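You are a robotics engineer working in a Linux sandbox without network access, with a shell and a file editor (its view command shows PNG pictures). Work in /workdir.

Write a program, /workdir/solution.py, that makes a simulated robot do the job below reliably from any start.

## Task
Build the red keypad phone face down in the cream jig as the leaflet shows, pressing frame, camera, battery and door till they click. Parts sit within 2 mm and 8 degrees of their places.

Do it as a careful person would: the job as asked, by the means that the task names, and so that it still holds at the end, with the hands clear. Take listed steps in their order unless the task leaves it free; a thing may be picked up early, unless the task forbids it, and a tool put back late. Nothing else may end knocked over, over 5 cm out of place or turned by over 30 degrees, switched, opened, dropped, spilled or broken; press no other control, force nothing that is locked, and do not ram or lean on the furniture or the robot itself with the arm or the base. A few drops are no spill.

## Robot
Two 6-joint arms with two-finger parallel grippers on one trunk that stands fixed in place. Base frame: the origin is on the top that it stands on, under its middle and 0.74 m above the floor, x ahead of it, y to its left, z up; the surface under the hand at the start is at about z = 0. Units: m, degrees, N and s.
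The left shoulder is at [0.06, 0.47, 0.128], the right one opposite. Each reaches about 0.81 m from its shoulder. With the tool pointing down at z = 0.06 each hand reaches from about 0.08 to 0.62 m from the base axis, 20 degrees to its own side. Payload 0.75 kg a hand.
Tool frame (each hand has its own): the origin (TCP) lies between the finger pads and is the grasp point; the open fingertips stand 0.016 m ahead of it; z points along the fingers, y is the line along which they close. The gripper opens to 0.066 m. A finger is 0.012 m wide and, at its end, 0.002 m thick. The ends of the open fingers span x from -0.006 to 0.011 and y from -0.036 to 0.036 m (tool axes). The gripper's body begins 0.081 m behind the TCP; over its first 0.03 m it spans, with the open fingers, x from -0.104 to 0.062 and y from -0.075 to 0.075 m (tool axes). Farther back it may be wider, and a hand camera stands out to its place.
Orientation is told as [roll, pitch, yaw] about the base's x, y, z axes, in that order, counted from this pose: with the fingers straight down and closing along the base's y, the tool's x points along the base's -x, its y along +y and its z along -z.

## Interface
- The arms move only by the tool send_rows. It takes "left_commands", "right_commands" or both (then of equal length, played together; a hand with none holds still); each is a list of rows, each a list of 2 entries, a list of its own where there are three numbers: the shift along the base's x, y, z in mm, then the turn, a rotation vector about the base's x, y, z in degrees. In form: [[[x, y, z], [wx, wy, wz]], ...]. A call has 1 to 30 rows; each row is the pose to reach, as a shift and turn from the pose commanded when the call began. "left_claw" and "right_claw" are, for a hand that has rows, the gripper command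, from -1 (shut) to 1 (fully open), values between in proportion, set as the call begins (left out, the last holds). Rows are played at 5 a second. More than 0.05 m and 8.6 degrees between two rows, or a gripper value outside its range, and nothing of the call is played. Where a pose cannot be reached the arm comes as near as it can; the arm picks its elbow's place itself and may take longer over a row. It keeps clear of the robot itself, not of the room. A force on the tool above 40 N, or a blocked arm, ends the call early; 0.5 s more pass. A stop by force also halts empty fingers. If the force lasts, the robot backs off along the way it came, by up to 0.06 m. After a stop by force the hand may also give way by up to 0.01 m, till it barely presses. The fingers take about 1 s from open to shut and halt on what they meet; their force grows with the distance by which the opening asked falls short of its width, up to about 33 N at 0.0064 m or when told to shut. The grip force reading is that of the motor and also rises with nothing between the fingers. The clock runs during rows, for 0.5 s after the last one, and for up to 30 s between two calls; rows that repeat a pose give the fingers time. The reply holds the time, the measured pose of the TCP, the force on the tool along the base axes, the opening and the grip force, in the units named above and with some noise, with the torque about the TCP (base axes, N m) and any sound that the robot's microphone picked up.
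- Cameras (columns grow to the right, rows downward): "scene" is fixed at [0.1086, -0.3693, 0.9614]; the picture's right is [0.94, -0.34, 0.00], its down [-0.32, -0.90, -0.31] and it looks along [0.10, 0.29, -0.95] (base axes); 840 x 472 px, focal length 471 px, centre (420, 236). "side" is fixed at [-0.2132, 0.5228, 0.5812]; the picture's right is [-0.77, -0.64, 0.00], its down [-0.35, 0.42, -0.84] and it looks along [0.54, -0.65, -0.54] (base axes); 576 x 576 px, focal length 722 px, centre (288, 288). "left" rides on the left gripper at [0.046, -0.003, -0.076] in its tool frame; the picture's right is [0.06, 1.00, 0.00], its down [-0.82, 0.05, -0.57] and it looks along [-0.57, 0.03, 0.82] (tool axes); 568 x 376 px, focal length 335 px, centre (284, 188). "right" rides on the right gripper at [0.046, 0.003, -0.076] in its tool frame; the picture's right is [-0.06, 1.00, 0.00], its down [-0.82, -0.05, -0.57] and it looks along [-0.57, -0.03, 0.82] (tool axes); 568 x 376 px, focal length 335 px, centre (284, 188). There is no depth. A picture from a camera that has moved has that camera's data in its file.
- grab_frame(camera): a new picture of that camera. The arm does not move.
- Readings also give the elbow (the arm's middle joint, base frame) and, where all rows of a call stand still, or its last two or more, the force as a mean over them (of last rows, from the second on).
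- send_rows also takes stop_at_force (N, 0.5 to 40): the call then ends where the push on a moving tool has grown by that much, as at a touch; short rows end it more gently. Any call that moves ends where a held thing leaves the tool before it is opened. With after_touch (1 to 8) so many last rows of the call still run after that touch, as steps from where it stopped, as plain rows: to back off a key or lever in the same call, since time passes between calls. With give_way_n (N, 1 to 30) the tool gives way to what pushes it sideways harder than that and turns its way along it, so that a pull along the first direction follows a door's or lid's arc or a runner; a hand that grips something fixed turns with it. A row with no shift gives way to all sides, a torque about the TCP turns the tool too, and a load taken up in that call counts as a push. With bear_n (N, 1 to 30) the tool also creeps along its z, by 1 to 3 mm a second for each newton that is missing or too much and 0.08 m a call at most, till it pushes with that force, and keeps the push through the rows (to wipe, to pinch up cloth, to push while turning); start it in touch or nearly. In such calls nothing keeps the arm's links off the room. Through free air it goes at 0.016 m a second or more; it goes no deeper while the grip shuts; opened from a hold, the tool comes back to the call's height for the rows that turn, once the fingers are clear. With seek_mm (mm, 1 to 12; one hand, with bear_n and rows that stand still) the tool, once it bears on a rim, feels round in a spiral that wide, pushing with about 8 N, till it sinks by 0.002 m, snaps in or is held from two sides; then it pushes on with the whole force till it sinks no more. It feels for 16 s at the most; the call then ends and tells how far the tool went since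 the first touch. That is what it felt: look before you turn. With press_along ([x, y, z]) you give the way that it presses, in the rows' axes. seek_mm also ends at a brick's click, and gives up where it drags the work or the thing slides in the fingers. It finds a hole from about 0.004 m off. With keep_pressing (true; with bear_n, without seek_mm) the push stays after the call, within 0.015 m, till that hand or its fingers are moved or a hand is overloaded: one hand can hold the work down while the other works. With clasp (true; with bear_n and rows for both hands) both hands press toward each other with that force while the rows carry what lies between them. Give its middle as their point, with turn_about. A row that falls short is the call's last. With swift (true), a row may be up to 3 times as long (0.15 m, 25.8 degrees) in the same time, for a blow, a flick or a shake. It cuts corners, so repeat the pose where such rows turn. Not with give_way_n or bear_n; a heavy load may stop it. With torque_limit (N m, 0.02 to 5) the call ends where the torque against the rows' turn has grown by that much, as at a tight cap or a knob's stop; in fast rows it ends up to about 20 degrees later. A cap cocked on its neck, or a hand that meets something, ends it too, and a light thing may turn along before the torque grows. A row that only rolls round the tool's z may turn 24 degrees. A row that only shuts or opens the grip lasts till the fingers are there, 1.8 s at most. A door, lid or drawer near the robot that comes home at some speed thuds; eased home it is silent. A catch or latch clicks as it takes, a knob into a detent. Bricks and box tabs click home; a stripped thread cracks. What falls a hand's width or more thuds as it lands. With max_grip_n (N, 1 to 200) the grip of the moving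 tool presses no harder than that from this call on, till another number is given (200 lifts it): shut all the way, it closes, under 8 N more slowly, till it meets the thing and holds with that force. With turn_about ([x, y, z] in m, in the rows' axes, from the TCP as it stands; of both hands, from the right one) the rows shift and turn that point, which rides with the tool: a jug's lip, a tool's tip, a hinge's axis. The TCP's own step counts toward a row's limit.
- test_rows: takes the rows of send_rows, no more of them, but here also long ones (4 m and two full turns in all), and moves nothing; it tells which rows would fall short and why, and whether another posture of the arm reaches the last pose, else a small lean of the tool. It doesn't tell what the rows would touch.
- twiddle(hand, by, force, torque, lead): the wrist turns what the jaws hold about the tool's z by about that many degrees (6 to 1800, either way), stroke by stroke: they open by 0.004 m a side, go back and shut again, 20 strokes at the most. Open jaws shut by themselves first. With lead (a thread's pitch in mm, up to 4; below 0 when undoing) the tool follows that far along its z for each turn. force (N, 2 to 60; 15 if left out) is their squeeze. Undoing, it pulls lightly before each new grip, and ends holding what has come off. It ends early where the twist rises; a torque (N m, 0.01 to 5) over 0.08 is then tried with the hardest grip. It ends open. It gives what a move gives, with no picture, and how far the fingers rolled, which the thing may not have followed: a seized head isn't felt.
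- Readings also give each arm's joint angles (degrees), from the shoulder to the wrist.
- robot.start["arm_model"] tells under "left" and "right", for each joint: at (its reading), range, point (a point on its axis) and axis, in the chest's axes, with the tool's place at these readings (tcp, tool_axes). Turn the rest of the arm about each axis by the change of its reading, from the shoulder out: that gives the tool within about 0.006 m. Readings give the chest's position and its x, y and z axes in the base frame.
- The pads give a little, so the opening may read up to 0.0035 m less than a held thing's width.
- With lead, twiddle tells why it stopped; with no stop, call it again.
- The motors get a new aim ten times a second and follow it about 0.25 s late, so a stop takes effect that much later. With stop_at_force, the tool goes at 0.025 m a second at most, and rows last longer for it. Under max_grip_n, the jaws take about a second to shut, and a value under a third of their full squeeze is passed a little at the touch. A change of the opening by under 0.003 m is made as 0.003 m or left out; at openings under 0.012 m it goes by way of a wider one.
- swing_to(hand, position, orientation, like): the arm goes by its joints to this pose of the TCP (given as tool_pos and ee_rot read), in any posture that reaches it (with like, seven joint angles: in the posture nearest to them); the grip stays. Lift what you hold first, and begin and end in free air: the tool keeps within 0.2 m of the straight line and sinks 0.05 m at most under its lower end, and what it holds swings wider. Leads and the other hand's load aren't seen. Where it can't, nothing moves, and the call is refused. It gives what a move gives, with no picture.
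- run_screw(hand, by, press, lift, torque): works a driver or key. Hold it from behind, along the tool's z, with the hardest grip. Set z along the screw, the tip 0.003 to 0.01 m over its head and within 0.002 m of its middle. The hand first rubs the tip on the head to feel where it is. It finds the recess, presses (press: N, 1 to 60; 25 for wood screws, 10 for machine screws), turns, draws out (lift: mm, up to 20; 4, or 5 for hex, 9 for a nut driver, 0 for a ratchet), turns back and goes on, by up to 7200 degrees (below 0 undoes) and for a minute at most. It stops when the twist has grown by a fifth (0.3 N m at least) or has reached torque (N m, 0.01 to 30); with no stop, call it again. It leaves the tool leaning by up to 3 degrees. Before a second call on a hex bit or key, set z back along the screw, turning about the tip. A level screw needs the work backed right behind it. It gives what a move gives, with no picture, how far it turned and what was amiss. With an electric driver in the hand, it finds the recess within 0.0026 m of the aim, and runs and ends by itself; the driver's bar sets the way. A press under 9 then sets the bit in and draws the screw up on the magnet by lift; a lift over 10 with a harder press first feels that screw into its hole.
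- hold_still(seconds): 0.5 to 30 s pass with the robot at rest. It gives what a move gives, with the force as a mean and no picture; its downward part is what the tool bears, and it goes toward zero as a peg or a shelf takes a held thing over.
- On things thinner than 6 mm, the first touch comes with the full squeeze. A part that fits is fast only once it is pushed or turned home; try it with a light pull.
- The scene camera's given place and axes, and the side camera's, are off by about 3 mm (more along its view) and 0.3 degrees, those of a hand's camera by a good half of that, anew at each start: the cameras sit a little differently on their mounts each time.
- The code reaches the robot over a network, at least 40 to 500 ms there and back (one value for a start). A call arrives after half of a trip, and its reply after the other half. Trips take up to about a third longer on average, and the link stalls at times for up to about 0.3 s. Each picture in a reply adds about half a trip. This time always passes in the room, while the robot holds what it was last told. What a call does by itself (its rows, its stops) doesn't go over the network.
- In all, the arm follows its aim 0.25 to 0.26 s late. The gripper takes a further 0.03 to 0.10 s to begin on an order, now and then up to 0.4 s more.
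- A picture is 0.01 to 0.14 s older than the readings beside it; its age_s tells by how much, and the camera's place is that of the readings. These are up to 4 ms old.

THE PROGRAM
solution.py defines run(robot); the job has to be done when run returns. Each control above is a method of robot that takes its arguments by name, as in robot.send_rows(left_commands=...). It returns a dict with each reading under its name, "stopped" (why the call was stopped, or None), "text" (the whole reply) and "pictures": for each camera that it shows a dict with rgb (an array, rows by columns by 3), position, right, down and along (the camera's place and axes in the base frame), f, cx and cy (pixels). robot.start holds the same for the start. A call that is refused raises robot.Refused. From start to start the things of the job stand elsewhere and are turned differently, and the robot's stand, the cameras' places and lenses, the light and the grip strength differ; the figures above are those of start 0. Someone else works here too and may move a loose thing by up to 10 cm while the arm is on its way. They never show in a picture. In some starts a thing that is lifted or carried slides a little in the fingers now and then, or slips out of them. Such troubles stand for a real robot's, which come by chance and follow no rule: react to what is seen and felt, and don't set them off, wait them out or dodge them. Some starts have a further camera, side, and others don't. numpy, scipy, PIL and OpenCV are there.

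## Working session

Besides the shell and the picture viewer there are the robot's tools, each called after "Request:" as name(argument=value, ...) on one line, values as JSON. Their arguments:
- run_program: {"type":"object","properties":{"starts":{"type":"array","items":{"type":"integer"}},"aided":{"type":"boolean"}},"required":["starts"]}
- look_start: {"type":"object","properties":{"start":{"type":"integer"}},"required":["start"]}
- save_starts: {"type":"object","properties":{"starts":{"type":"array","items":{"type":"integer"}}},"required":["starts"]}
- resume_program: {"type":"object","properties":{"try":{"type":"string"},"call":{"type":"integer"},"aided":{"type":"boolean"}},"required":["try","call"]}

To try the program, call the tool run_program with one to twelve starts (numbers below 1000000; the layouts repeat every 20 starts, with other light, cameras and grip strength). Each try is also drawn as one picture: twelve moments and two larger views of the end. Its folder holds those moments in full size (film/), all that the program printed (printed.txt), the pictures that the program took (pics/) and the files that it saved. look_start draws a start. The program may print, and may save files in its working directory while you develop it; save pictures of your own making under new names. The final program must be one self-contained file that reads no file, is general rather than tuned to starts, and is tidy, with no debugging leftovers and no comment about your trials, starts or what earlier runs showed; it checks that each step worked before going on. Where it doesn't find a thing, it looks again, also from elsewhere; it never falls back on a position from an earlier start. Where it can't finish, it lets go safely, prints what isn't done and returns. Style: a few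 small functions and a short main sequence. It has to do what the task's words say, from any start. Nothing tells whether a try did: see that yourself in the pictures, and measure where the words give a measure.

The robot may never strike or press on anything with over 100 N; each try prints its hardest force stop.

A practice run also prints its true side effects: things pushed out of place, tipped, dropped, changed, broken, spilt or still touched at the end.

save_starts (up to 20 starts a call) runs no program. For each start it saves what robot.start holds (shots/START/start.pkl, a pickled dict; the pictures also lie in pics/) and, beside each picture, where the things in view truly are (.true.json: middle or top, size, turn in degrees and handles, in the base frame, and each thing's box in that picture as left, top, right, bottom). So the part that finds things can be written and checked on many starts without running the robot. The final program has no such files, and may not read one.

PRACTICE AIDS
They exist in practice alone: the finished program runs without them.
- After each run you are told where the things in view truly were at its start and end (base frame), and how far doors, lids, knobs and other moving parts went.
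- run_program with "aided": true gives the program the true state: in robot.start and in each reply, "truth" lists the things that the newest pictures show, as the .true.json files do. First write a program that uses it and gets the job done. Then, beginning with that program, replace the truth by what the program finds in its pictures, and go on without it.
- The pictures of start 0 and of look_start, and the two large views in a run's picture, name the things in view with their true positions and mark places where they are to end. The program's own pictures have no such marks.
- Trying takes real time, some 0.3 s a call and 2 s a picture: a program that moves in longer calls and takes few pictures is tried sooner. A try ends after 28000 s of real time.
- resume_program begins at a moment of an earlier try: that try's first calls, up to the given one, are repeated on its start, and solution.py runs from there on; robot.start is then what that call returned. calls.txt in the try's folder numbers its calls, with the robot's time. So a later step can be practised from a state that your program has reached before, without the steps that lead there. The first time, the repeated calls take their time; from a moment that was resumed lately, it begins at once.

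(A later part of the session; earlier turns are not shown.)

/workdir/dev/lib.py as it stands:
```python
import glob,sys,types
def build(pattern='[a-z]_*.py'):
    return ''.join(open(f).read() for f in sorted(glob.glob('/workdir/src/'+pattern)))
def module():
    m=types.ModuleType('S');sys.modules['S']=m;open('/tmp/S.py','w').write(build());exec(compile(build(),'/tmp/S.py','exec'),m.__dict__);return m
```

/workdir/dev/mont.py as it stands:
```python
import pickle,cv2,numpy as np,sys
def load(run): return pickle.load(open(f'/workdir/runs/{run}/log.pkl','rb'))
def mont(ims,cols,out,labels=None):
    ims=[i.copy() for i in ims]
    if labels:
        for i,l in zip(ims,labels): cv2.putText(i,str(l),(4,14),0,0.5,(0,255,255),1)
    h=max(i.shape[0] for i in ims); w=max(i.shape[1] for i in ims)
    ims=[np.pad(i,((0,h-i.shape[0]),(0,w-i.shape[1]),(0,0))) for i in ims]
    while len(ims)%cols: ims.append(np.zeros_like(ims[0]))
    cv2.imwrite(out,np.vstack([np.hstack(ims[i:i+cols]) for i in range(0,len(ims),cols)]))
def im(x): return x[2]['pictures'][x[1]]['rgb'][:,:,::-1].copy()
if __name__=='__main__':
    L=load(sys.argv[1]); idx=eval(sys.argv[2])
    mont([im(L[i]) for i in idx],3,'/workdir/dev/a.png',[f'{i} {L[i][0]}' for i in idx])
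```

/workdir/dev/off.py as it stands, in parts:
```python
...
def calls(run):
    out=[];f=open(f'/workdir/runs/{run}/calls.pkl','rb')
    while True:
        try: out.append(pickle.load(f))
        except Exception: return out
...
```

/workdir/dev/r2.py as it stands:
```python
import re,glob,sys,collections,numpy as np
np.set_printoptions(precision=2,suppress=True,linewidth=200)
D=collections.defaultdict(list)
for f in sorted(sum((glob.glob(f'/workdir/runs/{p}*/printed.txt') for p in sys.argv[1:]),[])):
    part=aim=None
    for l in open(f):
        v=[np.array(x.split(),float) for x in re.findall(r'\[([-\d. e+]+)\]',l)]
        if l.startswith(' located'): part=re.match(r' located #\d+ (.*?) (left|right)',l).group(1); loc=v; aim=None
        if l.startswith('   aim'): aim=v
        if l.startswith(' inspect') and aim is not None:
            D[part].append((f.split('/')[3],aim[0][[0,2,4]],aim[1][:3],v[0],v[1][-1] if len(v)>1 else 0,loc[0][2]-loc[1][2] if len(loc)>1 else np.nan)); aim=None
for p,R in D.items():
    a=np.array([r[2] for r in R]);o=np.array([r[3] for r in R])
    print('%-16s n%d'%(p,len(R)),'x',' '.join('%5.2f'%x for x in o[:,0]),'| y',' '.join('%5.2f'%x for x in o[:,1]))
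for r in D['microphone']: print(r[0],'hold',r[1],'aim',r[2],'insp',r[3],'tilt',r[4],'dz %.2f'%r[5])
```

```bash
cd /workdir/dev; cat lg.sh lg2.sh lg3.sh; for s in 10 11 13 14 15 17 19 21; do echo == $s; grep -E "Setback|Stopped|built|REFUSED|Trace|left the tool|^calls" ../runs/043_start$s/printed.txt | cut -c1-200; grep FIT ../runs/043_start$s/printed.txt | awk '{printf "%s ", $2}'; echo; done; python r2.py 043
```

```text
#!/bin/bash
# lg.sh RUN [from-pattern] [lines]
grep -v "rec #" /workdir/runs/$1/printed.txt | cut -c1-${W:-200} | sed 's/ *$//' | grep -A${3:-40} -m1 "${2:-survey}"
#!/bin/bash
# lg2.sh RUN from nlines : short log
grep -v -E "rec #|   aim|settle True|^cal|heard" /workdir/runs/$1/printed.txt | sed 's/  */ /g; s/ *$//; s/\[ /[/g; s/\. / /g' | cut -c1-${W:-150} | grep -A${3:-60} -m1 "${2:-.}"
#!/bin/bash
# lg3.sh RUN from n : very short log of a drop test
W=${W:-125} ./lg2.sh $1 "${2:-.}" 2000 | grep -v -E "^ tri|^ inspect|^ press|^ settle|^ picked|on purpose" | sed 's/Setback with the [a-zA-Z ]*:/  SB/; s/\.[0-9]*\([] ]\)/\1/g' | awk '/examine failed/{n++; next} {if(n)printf "(%d looks failed) ",n; n=0; print}' | grep -v "^ drag" | sed "s/ located #[0-9]* [a-zA-Z ]* \(left\|right\) / L/; s/ f 0 / /" | head -${3:-70}
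== 10
The phone is built.
calls 538 sim 1002.8 real 1008 cpu 58 fitted 13                                                                                                                                                         
#84 #124 #152 #191 #223 #260 #300 #333 #377 #429 #460 #491 #536 
== 11
The phone is built.
calls 507 sim 918.1 real 1003 cpu 61 fitted 13                                                                                                                                                          
#82 #121 #168 #202 #228 #264 #308 #341 #371 #402 #429 #457 #505 
== 13
The phone is built.
calls 774 sim 1240.1 real 1448 cpu 62 fitted 13                                                                                                                                                         
#90 #120 #156 #196 #230 #296 #338 #378 #419 #461 #494 #526 #772 
== 14
The phone is built.
calls 716 sim 1659.9 real 1935 cpu 509 fitted 13                                                                                                                                                        
#119 #161 #268 #311 #344 #426 #470 #499 #540 #576 #616 #649 #714 
== 15
The phone is built.
calls 553 sim 925.6 real 995 cpu 55 fitted 13                                                                                                                                                           
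#80 #121 #153 #184 #212 #280 #327 #364 #396 #437 #468 #507 #551 
== 17
The phone is built.
calls 597 sim 1093.3 real 1154 cpu 50 fitted 13                                                                                                                                                         
#85 #128 #159 #211 #240 #297 #357 #392 #434 #471 #511 #542 #595 
== 19
The phone is built.
calls 579 sim 967.0 real 1042 cpu 69 fitted 13                                                                                                                                                          
#78 #123 #161 #198 #235 #269 #314 #346 #380 #430 #467 #513 #577 
== 21
The phone is built.
calls 723 sim 1133.2 real 1328 cpu 60 fitted 13                                                                                                                                                         
#84 #116 #148 #186 #249 #279 #325 #357 #393 #429 #463 #493 #721 
front housing    n8 x -0.09 -0.06  0.11 -0.10 -0.05 -0.10  0.35 -0.09 | y  0.02  0.12 -0.00 -0.23  0.00  0.04 -0.27 -0.00
display          n8 x  0.59  0.61 -0.08 -0.19  0.02  0.13  0.11  0.51 | y  0.23  0.28 -0.03  0.07  0.18 -0.02  0.29  0.15
keymat           n8 x  0.08  0.18 -0.13  0.37 -0.04  0.14 -0.12 -0.02 | y  0.22 -0.12 -0.09 -0.23 -0.12  0.11 -0.02  0.13
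microphone       n8 x -0.13 -0.10 -0.03  0.08 -0.24 -0.59 -0.12  0.12 | y -0.08 -0.24  0.12  0.31 -0.13  0.28  0.02  0.14
earpiece         n8 x  0.33  0.68  0.45  0.47  0.20  0.04  0.45 -0.21 | y  0.20 -0.04 -0.29  0.03 -0.18 -0.21 -0.00  0.14
circuit board    n8 x -0.84 -0.86 -0.96 -0.37 -0.90 -1.09 -0.52 -0.84 | y -0.03 -0.17 -0.07 -0.07 -0.13 -0.09 -0.00 -0.15
middle frame     n8 x -0.26 -0.07 -0.17  0.30  0.90  0.44  0.04  0.16 | y -0.16 -0.05 -0.18 -0.19 -0.07 -0.07  0.04 -0.34
camera           n8 x  0.09  0.28  0.48 -0.07  0.38  0.53 -0.27 -0.01 | y  0.13 -0.33 -0.30 -0.07  0.38  0.10  0.17  0.12
vibration motor  n8 x -0.34  0.13  0.08  0.13 -0.24  0.25  0.19  0.01 | y  0.15  0.16  0.47  0.07 -0.13 -0.18  0.03  0.01
loudspeaker      n8 x  0.58 -0.00  0.48  0.16  0.24  0.18  0.19 -0.32 | y -0.03 -0.18  0.11 -0.27 -0.29  0.31 -0.23 -0.14
SIM card         n8 x -0.43 -0.54 -0.15 -0.10 -0.31 -0.09 -0.57 -0.09 | y -0.03 -0.10  0.03  0.22 -0.19  0.17  0.01  0.18
battery          n8 x -0.06 -0.59 -0.16 -0.29 -0.48 -0.68 -0.49 -0.08 | y -0.18 -0.08 -0.13 -0.05  0.02  0.19  0.01 -0.17
battery door     n10 x  0.81 -2.40  0.14  0.92  0.98  0.78  0.14  1.32 -0.16  0.31 | y  0.06 -0.34  0.10 -0.06  0.14  0.05 -0.13  0.12  0.16 -0.04
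043_start10 hold [-0.78 -0.16 -9.07] aim [-0.04 -0.31  3.16] insp [-0.13 -0.08  3.26] tilt 8.0 dz 0.88
043_start11 hold [-0.16  0.67 -0.09] aim [-0.07 -0.27  4.78] insp [-0.1  -0.24  1.47] tilt 0.0 dz 1.13
043_start13 hold [ 0.26  0.49 -5.96] aim [ 0.02 -0.12  4.42] insp [-0.03  0.12  8.48] tilt 13.0 dz 0.01
043_start14 hold [ 0.11  0.65 -3.34] aim [-0.06 -0.04  4.03] insp [ 0.08  0.31 -1.43] tilt 0.0 dz 0.13
043_start15 hold [ 0.17 -0.14 -5.76] aim [-0.32 -0.23  3.11] insp [-0.24 -0.13  0.03] tilt 0.0 dz 0.11
043_start17 hold [ 0.08  0.17 -5.89] aim [-0.1  -0.12  4.16] insp [-0.59  0.28  6.34] tilt 15.0 dz 0.60
043_start19 hold [-1.59  0.5  -6.15] aim [ 0.25 -0.08  3.55] insp [-0.12  0.02 -0.14] tilt 12.0 dz 0.41
043_start21 hold [ 0.18 -0.24 -9.02] aim [0.2  0.22 4.29] insp [ 0.12  0.14 -5.51] tilt 0.0 dz 0.21
```

```bash
cd /workdir/dev; for s in 11 19 10 21; do echo == $s; awk '/FIT.*motor/{f=1} f{print} /FIT.*speaker/{exit}' ../runs/043_start$s/printed.txt | cut -c1-220; done
```

```text
== 11
FIT #371 t685 vibration motor
   rec #373 loudspeaker 1.00 [ 345.3  -213.18   16.79    0.01    0.2   -91.9 ]
   rec #375 loudspeaker 0.98 [ 345.19 -213.41   16.67   -0.18    0.7   -91.91]
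   tri 0.98 [ 345.19 -213.38   16.66   -0.23    0.96  -91.92]
 located #375 loudspeaker right [ 345.19 -213.38   16.66  -91.92] true [ 350. -209.   16.   21.  -92.    0.]
   settle True 2 calls [-0.44  0.17  0.16 -0.15  0.03  0.03]
 picked #379 width 17.1 force 6.5 hold [  0.35  -0.     0.34   0.     0.03 180.  ]
   aim #381 0.88 hold [  0.35  -0.01   0.47  -0.01   0.06 180.  ] on seat [ 0.57 -3.31 10.65  0.06 -0.23  0.23] base [ 0.46 -0.4   0.04] true [247.   0.  32.  37. -90.   0.]
   settle True 1 calls [-0.18  0.8  -0.66 -0.09  0.15  0.32]
   settle True 5 calls [-0.19  0.26  0.64  0.02  0.17  0.31]
   aim #388 0.88 hold [  0.3   -0.02   0.58  -0.     0.08 180.  ] on seat [ 0.27 -0.2   4.09 -0.01 -0.2   0.32] base [ 0.44 -0.41  0.03] true [250.   0.  26.  30. -90.   0.]
 inspect #392 miss 0.18 0.60 0.60 [-0.   -0.18 -0.  ] true [250.   1.  21.  26. -90.   0.]
   settle True 3 calls [-0.18  0.17 -0.26  0.06  0.1   0.08]
 press #400 height -0.85 F 3
 inspect #402 miss 0.47 0.62 0.62 [ 0.47 -0.44 -0.  ] true [250.   0.  21.  26. -90.   0.]
FIT #402 t738 loudspeaker
== 19
FIT #380 t658 vibration motor
   rec #382 loudspeaker 1.00 [ 209.62 -142.69   15.26    0.12    0.1   -88.1 ]
   rec #384 loudspeaker 1.00 [ 209.11 -142.26   15.86    0.2     0.61  -88.09]
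   tri 0.98 [ 209.11 -142.41   16.15    0.22    0.82  -88.06]
 located #384 loudspeaker right [ 209.11 -142.41   16.15  -88.06] true [ 210. -145.   16.   21.  -88.    0.]
   settle True 7 calls [ 0.53  0.26 -0.08 -0.14 -0.01 -0.29]
 picked #393 width 17.1 force 6.4 hold [ -0.02  -0.    -0.18   0.    -5.84 180.  ]
   aim #395 0.67 hold [   0.14    0.04   -0.21    0.03   -5.83 -180.  ] on seat [ 3.07 -2.05  9.37 -0.28 -0.3   0.09] base [ 0.1  -0.21  0.05] true [249.  48.  31.  36. -89.   0.]
   settle True 2 calls [ 0.58  0.28 -0.2   0.1  -0.01 -0.18]
   settle True 6 calls [ 0.   -0.08 -0.54  0.1   0.38 -0.31]
   aim #404 0.62 hold [   0.16    0.05   -0.22    0.04   -5.83 -180.  ] on seat [-0.4  -0.42  2.85 -0.15 -0.43 -0.16] base [ 0.15 -0.26 -0.01] true [250.  51.  24.  29. -89.   0.]
   settle True 1 calls [ 0.19 -0.12 -0.05  0.11  0.43  0.05]
   aim #406 0.67 hold [   0.16    0.04   -0.22    0.06   -5.83 -180.  ] on seat [-0.03  0.43  3.1  -0.07 -0.45  0.07] base [ 0.17 -0.3  -0.02] true [251.  51.  25.  30. -89.   0.]
   settle True 9 calls [0.18 0.07 0.19 0.11 0.36 0.06]
   aim #416 0.58 hold [   0.14    0.06   -0.21    0.09   -5.82 -180.  ] on seat [-0.15 -0.18  3.55 -0.05 -0.32  0.11] base [ 0.2  -0.3  -0.08] true [251.  51.  25.  30. -89.   0.]
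 inspect #421 miss 0.23 0.60 0.60 [ 0.19 -0.23 -0.  ] true [251.  51.  21.  26. -89.   0.]
   settle True 2 calls [-0.11  0.36  0.06  0.08  0.11 -0.22]
 press #428 height -0.05 F 3
 inspect #430 miss 0.62 0.54 0.56 [ 0.62 -0.29  0.  ] true [250.  50.  21.  26. -89.   0.]
FIT #430 t733 loudspeaker
== 10
FIT #377 t717 vibration motor
   rec #379 loudspeaker 1.00 [ 299.51 -122.98   16.08    0.42    0.11  -90.  ]
   rec #381 loudspeaker 1.00 [ 298.97 -122.92   16.31    0.29    0.76  -90.  ]
   tri 1.00 [ 298.98 -123.01   16.52    0.44    0.85  -89.88]
 located #381 loudspeaker right [ 298.98 -123.01   16.52  -89.88] true [ 299. -126.   16.   21.  -89.    0.]
   settle True 7 calls [-0.15  0.17  0.44  0.11  0.13  0.24]
 picked #390 width 17.1 force 6.3 hold [ -0.06  -0.    -0.63   0.    -5.9  180.  ]
   aim #392 0.92 hold [  -0.09    0.08   -0.5     0.05   -5.86 -180.  ] on seat [ 1.62 -2.23  8.29 -0.17 -0.74  0.33] base [ 0.18 -0.32  0.1 ] true [248.  49.  30.  34. -89.   1.]
   settle True 3 calls [ 0.14 -0.47  0.99 -0.08  0.15 -0.18]
   settle True 3 calls [-0.17 -0.14  0.12 -0.04  0.2  -0.29]
   aim #399 0.92 hold [  -0.16    0.04   -0.38    0.01   -5.82 -180.  ] on seat [ 0.4   0.25  3.45  0.   -0.15 -0.25] base [ 0.23 -0.35  0.09] true [251.  51.  25.  29. -89.   0.]
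   settle True 10 calls [ 0.32  0.24  0.92  0.02  0.22 -0.11]
   aim #410 0.92 hold [  -0.19    0.02   -0.3    -0.     -5.79 -180.  ] on seat [-0.42  0.08  4.03 -0.08 -0.15 -0.1 ] base [ 0.27 -0.38  0.07] true [251.  51.  25.  30. -89.   0.]
   settle True 3 calls [-0.08  0.13  0.36  0.07  0.21 -0.11]
   aim #414 0.92 hold [  -0.22    0.03   -0.24   -0.02   -5.76 -180.  ] on seat [ 0.31 -0.22  3.58 -0.07 -0.17 -0.1 ] base [ 0.31 -0.4   0.07] true [250.  51.  25.  29. -89.   0.]
 inspect #419 miss 0.58 0.56 0.56 [ 0.58 -0.03 -0.  ] true [250.  50.  21.  26. -89.   0.]
   settle True 3 calls [ 0.38  0.06 -0.21  0.07  0.16  0.05]
 press #427 height -0.22 F 3
 inspect #429 miss 0.56 0.62 0.60 [ 0.56 -0.14 -0.  ] true [250.  50.  21.  26. -89.   0.]
FIT #429 t804 loudspeaker
== 21
FIT #393 t640 vibration motor
   rec #395 loudspeaker 1.00 [ 262.43 -138.54   16.13    0.43    0.16 -112.86]
   rec #397 loudspeaker 0.96 [ 262.37 -138.67   16.4     0.62    0.48 -112.85]
   tri 0.96 [ 262.44 -138.56   16.15    0.85    0.68 -112.81]
 located #397 loudspeaker right [ 262.44 -138.56   16.15 -112.81] true [ 260. -141.   16.   21. -113.    0.]
   settle True 3 calls [ 0.08 -0.24  0.3  -0.01 -0.09  0.25]
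 picked #402 width 17.3 force 6.0 hold [  0.38   0.    -0.44   0.    -5.96 180.  ]
   aim #404 0.79 hold [  0.63  -0.01  -0.4   -0.01  -5.93 180.  ] on seat [-0.65 -0.4  11.28 -0.06  0.06 -0.04] base [ 0.38 -0.41 -0.03] true [250.  51.  33.  38. -90.   0.]
   settle True 3 calls [ 0.55  0.69 -0.85  0.07 -0.07  0.28]
   settle True 7 calls [ 0.07  0.19 -0.31  0.04 -0.15  0.13]
   aim #415 0.79 hold [  0.61  -0.01  -0.37  -0.02  -5.9  180.  ] on seat [-0.11  0.06  2.96  0.01  0.17  0.09] base [ 0.38 -0.41 -0.01] true [251.  51.  25.  30. -90.   0.]
 inspect #420 miss 0.32 0.65 0.65 [-0.32 -0.14 -0.  ] true [251.  51.  21.  26. -89.   0.]
   settle True 2 calls [ 0.66 -0.67  0.87 -0.14 -0.04  0.13]
 press #427 height -0.51 F 3
 inspect #429 miss 0.23 0.62 0.62 [-0.22 -0.23  0.  ] true [251.  51.  21.  26. -89.   0.]
FIT #429 t694 loudspeaker
```

```bash
cd /workdir/dev; cat u5.py; for s in 11 19; do echo == $s; awk '/FIT.*battery$/{f=1} f{print}' ../runs/043_start$s/printed.txt | cut -c1-220; done; python u5.py 043_start11 400 loudspeaker "battery door"
```

```text
# u5.py RUN from name... : changes in the truth
from off import *
import sys
C=calls(sys.argv[1]);last={}
for n,(name,kw,r) in enumerate(C):
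    for t in (r or {}).get('truth') or []:
        if any(k in t['name'] for k in sys.argv[3:]):
            cur=np.r_[np.array(t['centre'])*1000,t['yaw'],t['tilt']];k=t['name']
            if k in last and n>int(sys.argv[2]) and np.abs(cur-last[k][1])[:3].max()>1.5: print(k,last[k][0],last[k][1],'->',n,cur)
            last[k]=n,cur
== 11
FIT #457 t834 battery
   rec #459 battery door 0.92 [ 347.58 -105.88    2.46    0.05   -0.12  135.52]
   rec #461 battery door 1.00 [ 348.56 -106.8     0.85    0.12   -0.42  135.5 ]
   tri 0.91 [ 348.41 -106.65    1.14    0.04   -0.24  135.53]
 located #461 battery door right [ 348.41 -106.65    1.14  135.53] true [ 352. -101.    0.    8.  136.    0.]
   settle True 3 calls [-0.2  -0.29  0.56 -0.12  0.08  0.23]
   settle True 1 calls [-0.22  0.54  0.3   0.2   0.09 -0.24]
 picked #468 width 47.3 force 11.4 hold [  0.23  -0.    -1.81   0.     0.1  180.  ]
   aim #470 1.00 hold [  0.42  -0.03  -1.62   0.29   0.06 179.94] on seat [ 0.35 -0.54 14.97  0.3  -0.06 -0.08] base [ 0.71 -0.34  0.04] true [259. -42.  36.  44. -90.   0.]
   settle True 3 calls [ 0.14  0.59 -0.73 -0.24  0.16  0.4 ]
   settle True 6 calls [ 0.01  0.02  0.8  -0.16 -0.15  0.04]
   aim #480 1.00 hold [  0.44  -0.04  -1.6    0.4    0.09 179.95] on seat [-0.11  0.12  5.22  0.29  0.22  0.08] base [ 0.71 -0.34  0.04] true [260. -42.  26.  35. -90.   0.]
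 inspect #484 miss 2.40 0.79 1.00 [-2.4  -0.34 -1.19] true [259. -40.  22.  31. -91.   0.]
   settle True 2 calls [-0.36  0.5  -0.09  0.1   0.21  0.03]
   drag [ 0.34 -2.4 ] 9 [ 2.   -3.28 -0.1 ]
   ! #501 send_rows None ['heard: snap']
 press #503 height -0.39 F 16
 inspect #505 miss 1.70 1.00 1.00 [-1.7   0.12 -0.15] true [260. -40.  21.  29. -90.   0.]
FIT #505 t913 battery door
The phone is built.
calls 507 sim 918.1 real 1003 cpu 61 fitted 13                                                                                                                                                                              
== 19
FIT #513 t862 battery
   rec #515 battery door None None
   rec #521 battery door 0.88 [ 399.61   20.87    2.     -0.27   -0.56 -123.58]
   rec #523 battery door 1.00 [ 399.03   19.94    1.1    -0.35    0.24 -123.45]
   tri 0.88 [ 399.18   20.17    1.23   -0.42   -0.3  -123.49]
 located #523 battery door left [ 399.18   20.17    1.23 -123.49] true [ 400.   17.    0.    8. -124.    0.]
   settle True 4 calls [ 0.54 -0.28 -0.52 -0.19 -0.04 -0.02]
   settle True 5 calls [ 0.06  0.13  0.1  -0.04  0.03  0.15]
 picked #535 width 47.3 force 13.0 hold [-0.09 -0.   -1.49  0.   -5.95  0.  ]
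   aim #537 0.98 hold [ 1.17  0.01 -1.16 -0.09 -6.    0.01] on seat [ 2.87 -1.78 15.45 -0.07 -0.42 -0.38] base [ 0.68 -0.18 -0.21] true [258.   8.  36.  45. -91.   1.]
   settle True 2 calls [-0.97  0.54  1.23 -0.1   0.1   0.29]
   settle True 6 calls [ 0.2  -0.12 -0.43 -0.01 -0.27 -0.18]
   aim #546 0.97 hold [ 1.22  0.04 -1.18 -0.16 -6.    0.04] on seat [ 0.04  0.37  3.89 -0.12 -0.24 -0.11] base [ 0.68 -0.18 -0.21] true [260.  11.  25.  33. -90.   0.]
   settle True 1 calls [ 0.04 -0.14 -0.39 -0.1  -0.15  0.04]
   aim #548 0.97 hold [ 1.23  0.03 -1.18 -0.17 -5.97  0.05] on seat [ 0.14 -0.52  3.99 -0.07 -0.13  0.05] base [ 0.68 -0.18 -0.21] true [259.  11.  25.  33. -90.   0.]
   settle True 2 calls [ 0.09 -0.22 -0.13 -0.07 -0.19  0.01]
   aim #551 0.97 hold [ 1.23  0.03 -1.19 -0.17 -5.97  0.03] on seat [ 0.17 -0.24  4.04 -0.04 -0.21  0.  ] base [ 0.68 -0.18 -0.21] true [260.  10.  25.  34. -90.   0.]
 inspect #556 miss 1.32 1.00 1.00 [1.32 0.12 0.03] true [260.   9.  23.  31. -90.   0.]
   settle True 2 calls [ 0.45 -0.2  -0.4   0.05  0.05 -0.3 ]
   drag [-0.12  1.32] 9 [0.91 3.28 0.03]
   ! #573 send_rows None ['heard: snap']
 press #575 height -0.26 F 16
 inspect #577 miss 0.38 1.00 1.00 [0.24 0.24 0.14] true [260.  11.  21.  29. -90.   0.]
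FIT #577 t962 battery door
The phone is built.
calls 579 sim 967.0 real 1042 cpu 69 fitted 13                                                                                                                                                                              
loudspeaker 440 [250.   0.  24. -90.   0.] -> 441 [256.   6.  26. -89.   0.]
battery door 467 [ 352. -101.    4.  136.    0.] -> 468 [ 352. -102.   17.  136.    0.]
battery door 468 [ 352. -102.   17.  136.    0.] -> 469 [259. -42.  40. -90.   0.]
battery door 470 [259. -42.  40. -90.   0.] -> 471 [259. -43.  34. -90.   0.]
battery door 471 [259. -43.  34. -90.   0.] -> 472 [259. -42.  32. -90.   0.]
battery door 473 [259. -41.  32. -90.   0.] -> 474 [259. -41.  30. -90.   1.]
loudspeaker 474 [255.   6.  26. -89.   4.] -> 475 [255.   4.  26. -88.   2.]
battery door 474 [259. -41.  30. -90.   1.] -> 475 [259. -43.  31. -90.   0.]
loudspeaker 475 [255.   4.  26. -88.   2.] -> 476 [255.   5.  28. -88.  19.]
battery door 480 [260. -42.  30. -90.   0.] -> 481 [259. -40.  27. -91.   0.]
```

```bash
cd /workdir/dev; awk '/FIT.*SIM/{f=1} f{print} /FIT.*battery/{exit}' ../runs/043_start11/printed.txt | cut -c1-220; cat r8.py; python r8.py 043_start11 434 448;  python u5.py 043_start19 400 loudspeaker; cat > t1.py <<'EOF'
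from off import *
import sys
C=calls(sys.argv[1])
for n in range(int(sys.argv[2]),int(sys.argv[3])):
    name,kw,r=C[n]
    print(n,name,r.get('t'),[(t['name'][:12],np.r_[np.array(t['centre'])*1000,t['yaw'],t['tilt']].round(1).tolist()) for t in r.get('truth') or [] if any(k in t['name'] for k in sys.argv[4:])])
EOF
python t1.py 043_start11 436 446 speaker "keypad battery"
```

```text
FIT #429 t786 SIM card
   rec #431 battery 1.00 [ 421.3  -266.55   17.22   -0.04   -0.11  -92.23]
   rec #433 battery 1.00 [ 421.03 -266.6    17.27   -0.07   -0.24  -92.25]
   tri 0.99 [ 421.04 -266.6    17.27   -0.07   -0.18  -92.25]
 located #433 battery right [ 421.04 -266.6    17.27  -92.25] true [ 426. -262.   16.   21.  -92.    0.]
   settle True 2 calls [-0.11  0.56  0.29 -0.05  0.   -0.19]
 picked #437 width 33.3 force 11.9 hold [  0.14  -0.     0.11   0.     0.   180.  ]
   aim #439 0.91 hold [  0.69  -0.04   0.49   0.15   0.21 179.94] on seat [-1.25 -1.21 11.83  0.34  0.14  0.24] base [ 0.66 -0.4   0.  ] true [258. -39.  34.  40. -90.   0.]
   settle True 1 calls [ 0.07  0.19  1.03 -0.22 -0.    0.2 ]
   settle True 2 calls [-0.1   0.08 -0.45 -0.08  0.13  0.07]
   aim #443 0.89 hold [  0.67  -0.02   0.56   0.23   0.23 179.97] on seat [-0.24 -0.14  2.95  0.23 -0.19  0.07] base [ 0.71 -0.34  0.02] true [260. -41.  25.  31. -90.   0.]
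 inspect #447 miss 0.60 0.91 0.91 [-0.59 -0.08 -0.04] true [260. -40.  24.  29. -90.   0.]
   settle True 2 calls [-0.35 -0.42  0.03  0.17  0.17  0.08]
   ! #453 send_rows None ['heard: snap']
 press #455 height -0.13 F 8
 inspect #457 miss 0.35 1.00 1.00 [-0.35 -0.03 -0.02] true [260. -40.  23.  28. -90.   0.]
FIT #457 t834 battery
from off import *
import sys
run=sys.argv[1];C=calls(run);A,st=state(run);a=A['right']
for n in range(int(sys.argv[2]),int(sys.argv[3])):
    name,kw,r=C[n]
    if name=='grab_frame' or r is None: print(n,name);continue
    a.read(r);H=a.chain(a.q)[0];w=S.carry(H,(0,0,70))
    rows=kw.get('right_commands');print(n,name[:4],len(rows or []),np.array(rows[-1]).ravel().round(1) if rows else '','->',p6(H).round(1),'q',np.array(r['right_joint angles']),'r70 %.0f'%S.norm(w[:2]-a.points[0,:2]),'op %.0f'%a.opening,(r['stopped'] or '')[:20])
print(a.points,a.limits)
434 send 9 [ -2.6   1.5 -18.8   0.2  -0.2  -0.2] -> [ 425.8 -259.6   18.2   -0.4   -3.6   80.5] q [ 29.   19.9   0.  101.4   3.1  56.2 -53.2] r70 419 op 51 
435 send 4 [ 0.1 -0.   0.1  0.   0.   0. ] -> [ 423.6 -258.8   17.1   -0.1   -3.4   80.7] q [ 29.2  20.    0.  101.5   3.1  56.3 -53.2] r70 418 op 51 
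436 send 1 [0. 0. 0. 0. 0. 0.] -> [ 423.4 -258.8   17.3   -0.    -3.4   80.6] q [ 29.2  20.    0.  101.5   3.1  56.4 -53.2] r70 418 op 33 
437 send 5 [ 2.   0.9 19.9  0.5 -0.9 -0.5] -> [ 424.1 -259.3   29.3    0.    -3.2   80.5] q [ 29.2  19.    0.  100.4   2.9  58.7 -52.8] r70 418 op 33 
438 send 13 [-178.2  221.7   -6.1   -1.     3.7    3.3] -> [252.6 -34.9  36.3   1.5  -2.8  83.8] q [ 65.2  27.9   0.   84.3   2.6  65.7 -19.6] r70 473 op 33 
439 grab_frame
440 send 6 [ 3.8  1.8  2.2  0.7 -0.3 -0.1] -> [253.7 -36.1  31.6   1.6  -2.7  83.7] q [ 65.   28.3   0.   84.6   2.6  65.1 -19.8] r70 473 op 33 
441 send 4 [-0.  0. -3.  0.  0.  0.] -> [254.5 -36.1  27.1   1.7  -2.6  83.5] q [ 64.9  28.7   0.   84.8   2.7  64.6 -19.8] r70 473 op 33 
442 send 4 [-0.1  0.1 -0.3  0.   0.   0. ] -> [253.8 -36.2  27.1   1.7  -2.5  83.5] q [ 65.   28.7   0.   84.8   2.7  64.7 -19.8] r70 473 op 33 
443 grab_frame
444 send 1 [0. 0. 0. 0. 0. 0.] -> [253.7 -35.5  27.4   1.7  -2.7  83.5] q [ 65.   28.7   0.   84.8   2.8  64.5 -19.8] r70 473 op 39 
445 send 6 [ 1.6  2.3 31.5  1.1 -0.7 -0.2] -> [254.  -35.9  49.8   1.7  -2.5  83.4] q [ 65.   27.1   0.   82.8   2.6  68.3 -19.4] r70 473 op 39 
446 send 1 [0. 0. 0. 0. 0. 0.] -> [254.5 -35.4  50.4   1.6  -2.6  83.4] q [ 65.   27.1   0.   82.8   2.5  68.2 -19.4] r70 474 op 66 
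447 grab_frame
[[  60.  -470.1   80. ]
 [  60.  -470.1  128. ]
 [ 102.  -436.9  429.2]
 [ 256.3 -315.   465.8]
 [ 333.4 -254.1  484.2]
 [ 331.6 -255.3  379.4]] [[-175. -104.    2. -175. -105. -175.]
 [ 175.   70.  178.  175.  126.  175.]]
loudspeaker 401 [252.  53.  29. -89.   0.] -> 402 [251.  51.  27. -89.   0.]
loudspeaker 412 [250.  51.  28. -89.   1.] -> 413 [252.  50.  28. -89.   1.]
loudspeaker 413 [252.  50.  28. -89.   1.] -> 414 [250.  51.  28. -89.   0.]
loudspeaker 416 [251.  51.  28. -89.   0.] -> 417 [251.  51.  24. -89.   0.]
loudspeaker 481 [250.  50.  24. -89.   0.] -> 482 [252.  57.  25. -95.  10.]
loudspeaker 551 [251.  55.  25. -95.   9.] -> 552 [251.  53.  25. -96.   8.]
436 send_rows 800.2 [('loudspeaker', [250.0, 0.0, 24.0, -90.0, 0.0]), ('keypad batte', [425.0, -261.0, 19.0, -92.0, 0.0])]
437 send_rows 802.0 [('loudspeaker', [250.0, 0.0, 24.0, -90.0, 0.0]), ('keypad batte', [426.0, -262.0, 31.0, -93.0, 0.0])]
438 send_rows 805.4 [('loudspeaker', [250.0, 0.0, 24.0, -90.0, 0.0]), ('keypad batte', [258.0, -39.0, 37.0, -90.0, 0.0])]
439 grab_frame None [('loudspeaker', [250.0, 0.0, 24.0, -90.0, 0.0]), ('keypad batte', [258.0, -39.0, 37.0, -90.0, 0.0])]
440 send_rows 807.7 [('loudspeaker', [250.0, 0.0, 24.0, -90.0, 0.0]), ('keypad batte', [259.0, -40.0, 33.0, -90.0, 0.0])]
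441 send_rows 809.3 [('loudspeaker', [256.0, 6.0, 26.0, -89.0, 0.0]), ('keypad batte', [260.0, -40.0, 28.0, -90.0, 0.0])]
442 send_rows 810.9 [('loudspeaker', [256.0, 6.0, 26.0, -89.0, 0.0]), ('keypad batte', [260.0, -41.0, 28.0, -90.0, 0.0])]
443 grab_frame None [('loudspeaker', [256.0, 6.0, 26.0, -89.0, 0.0]), ('keypad batte', [260.0, -41.0, 28.0, -90.0, 0.0])]
444 send_rows 812.4 [('loudspeaker', [256.0, 6.0, 26.0, -89.0, 0.0]), ('keypad batte', [260.0, -40.0, 26.0, -90.0, 0.0])]
445 send_rows 814.4 [('loudspeaker', [256.0, 6.0, 26.0, -89.0, 0.0]), ('keypad batte', [260.0, -40.0, 26.0, -90.0, 0.0])]
```

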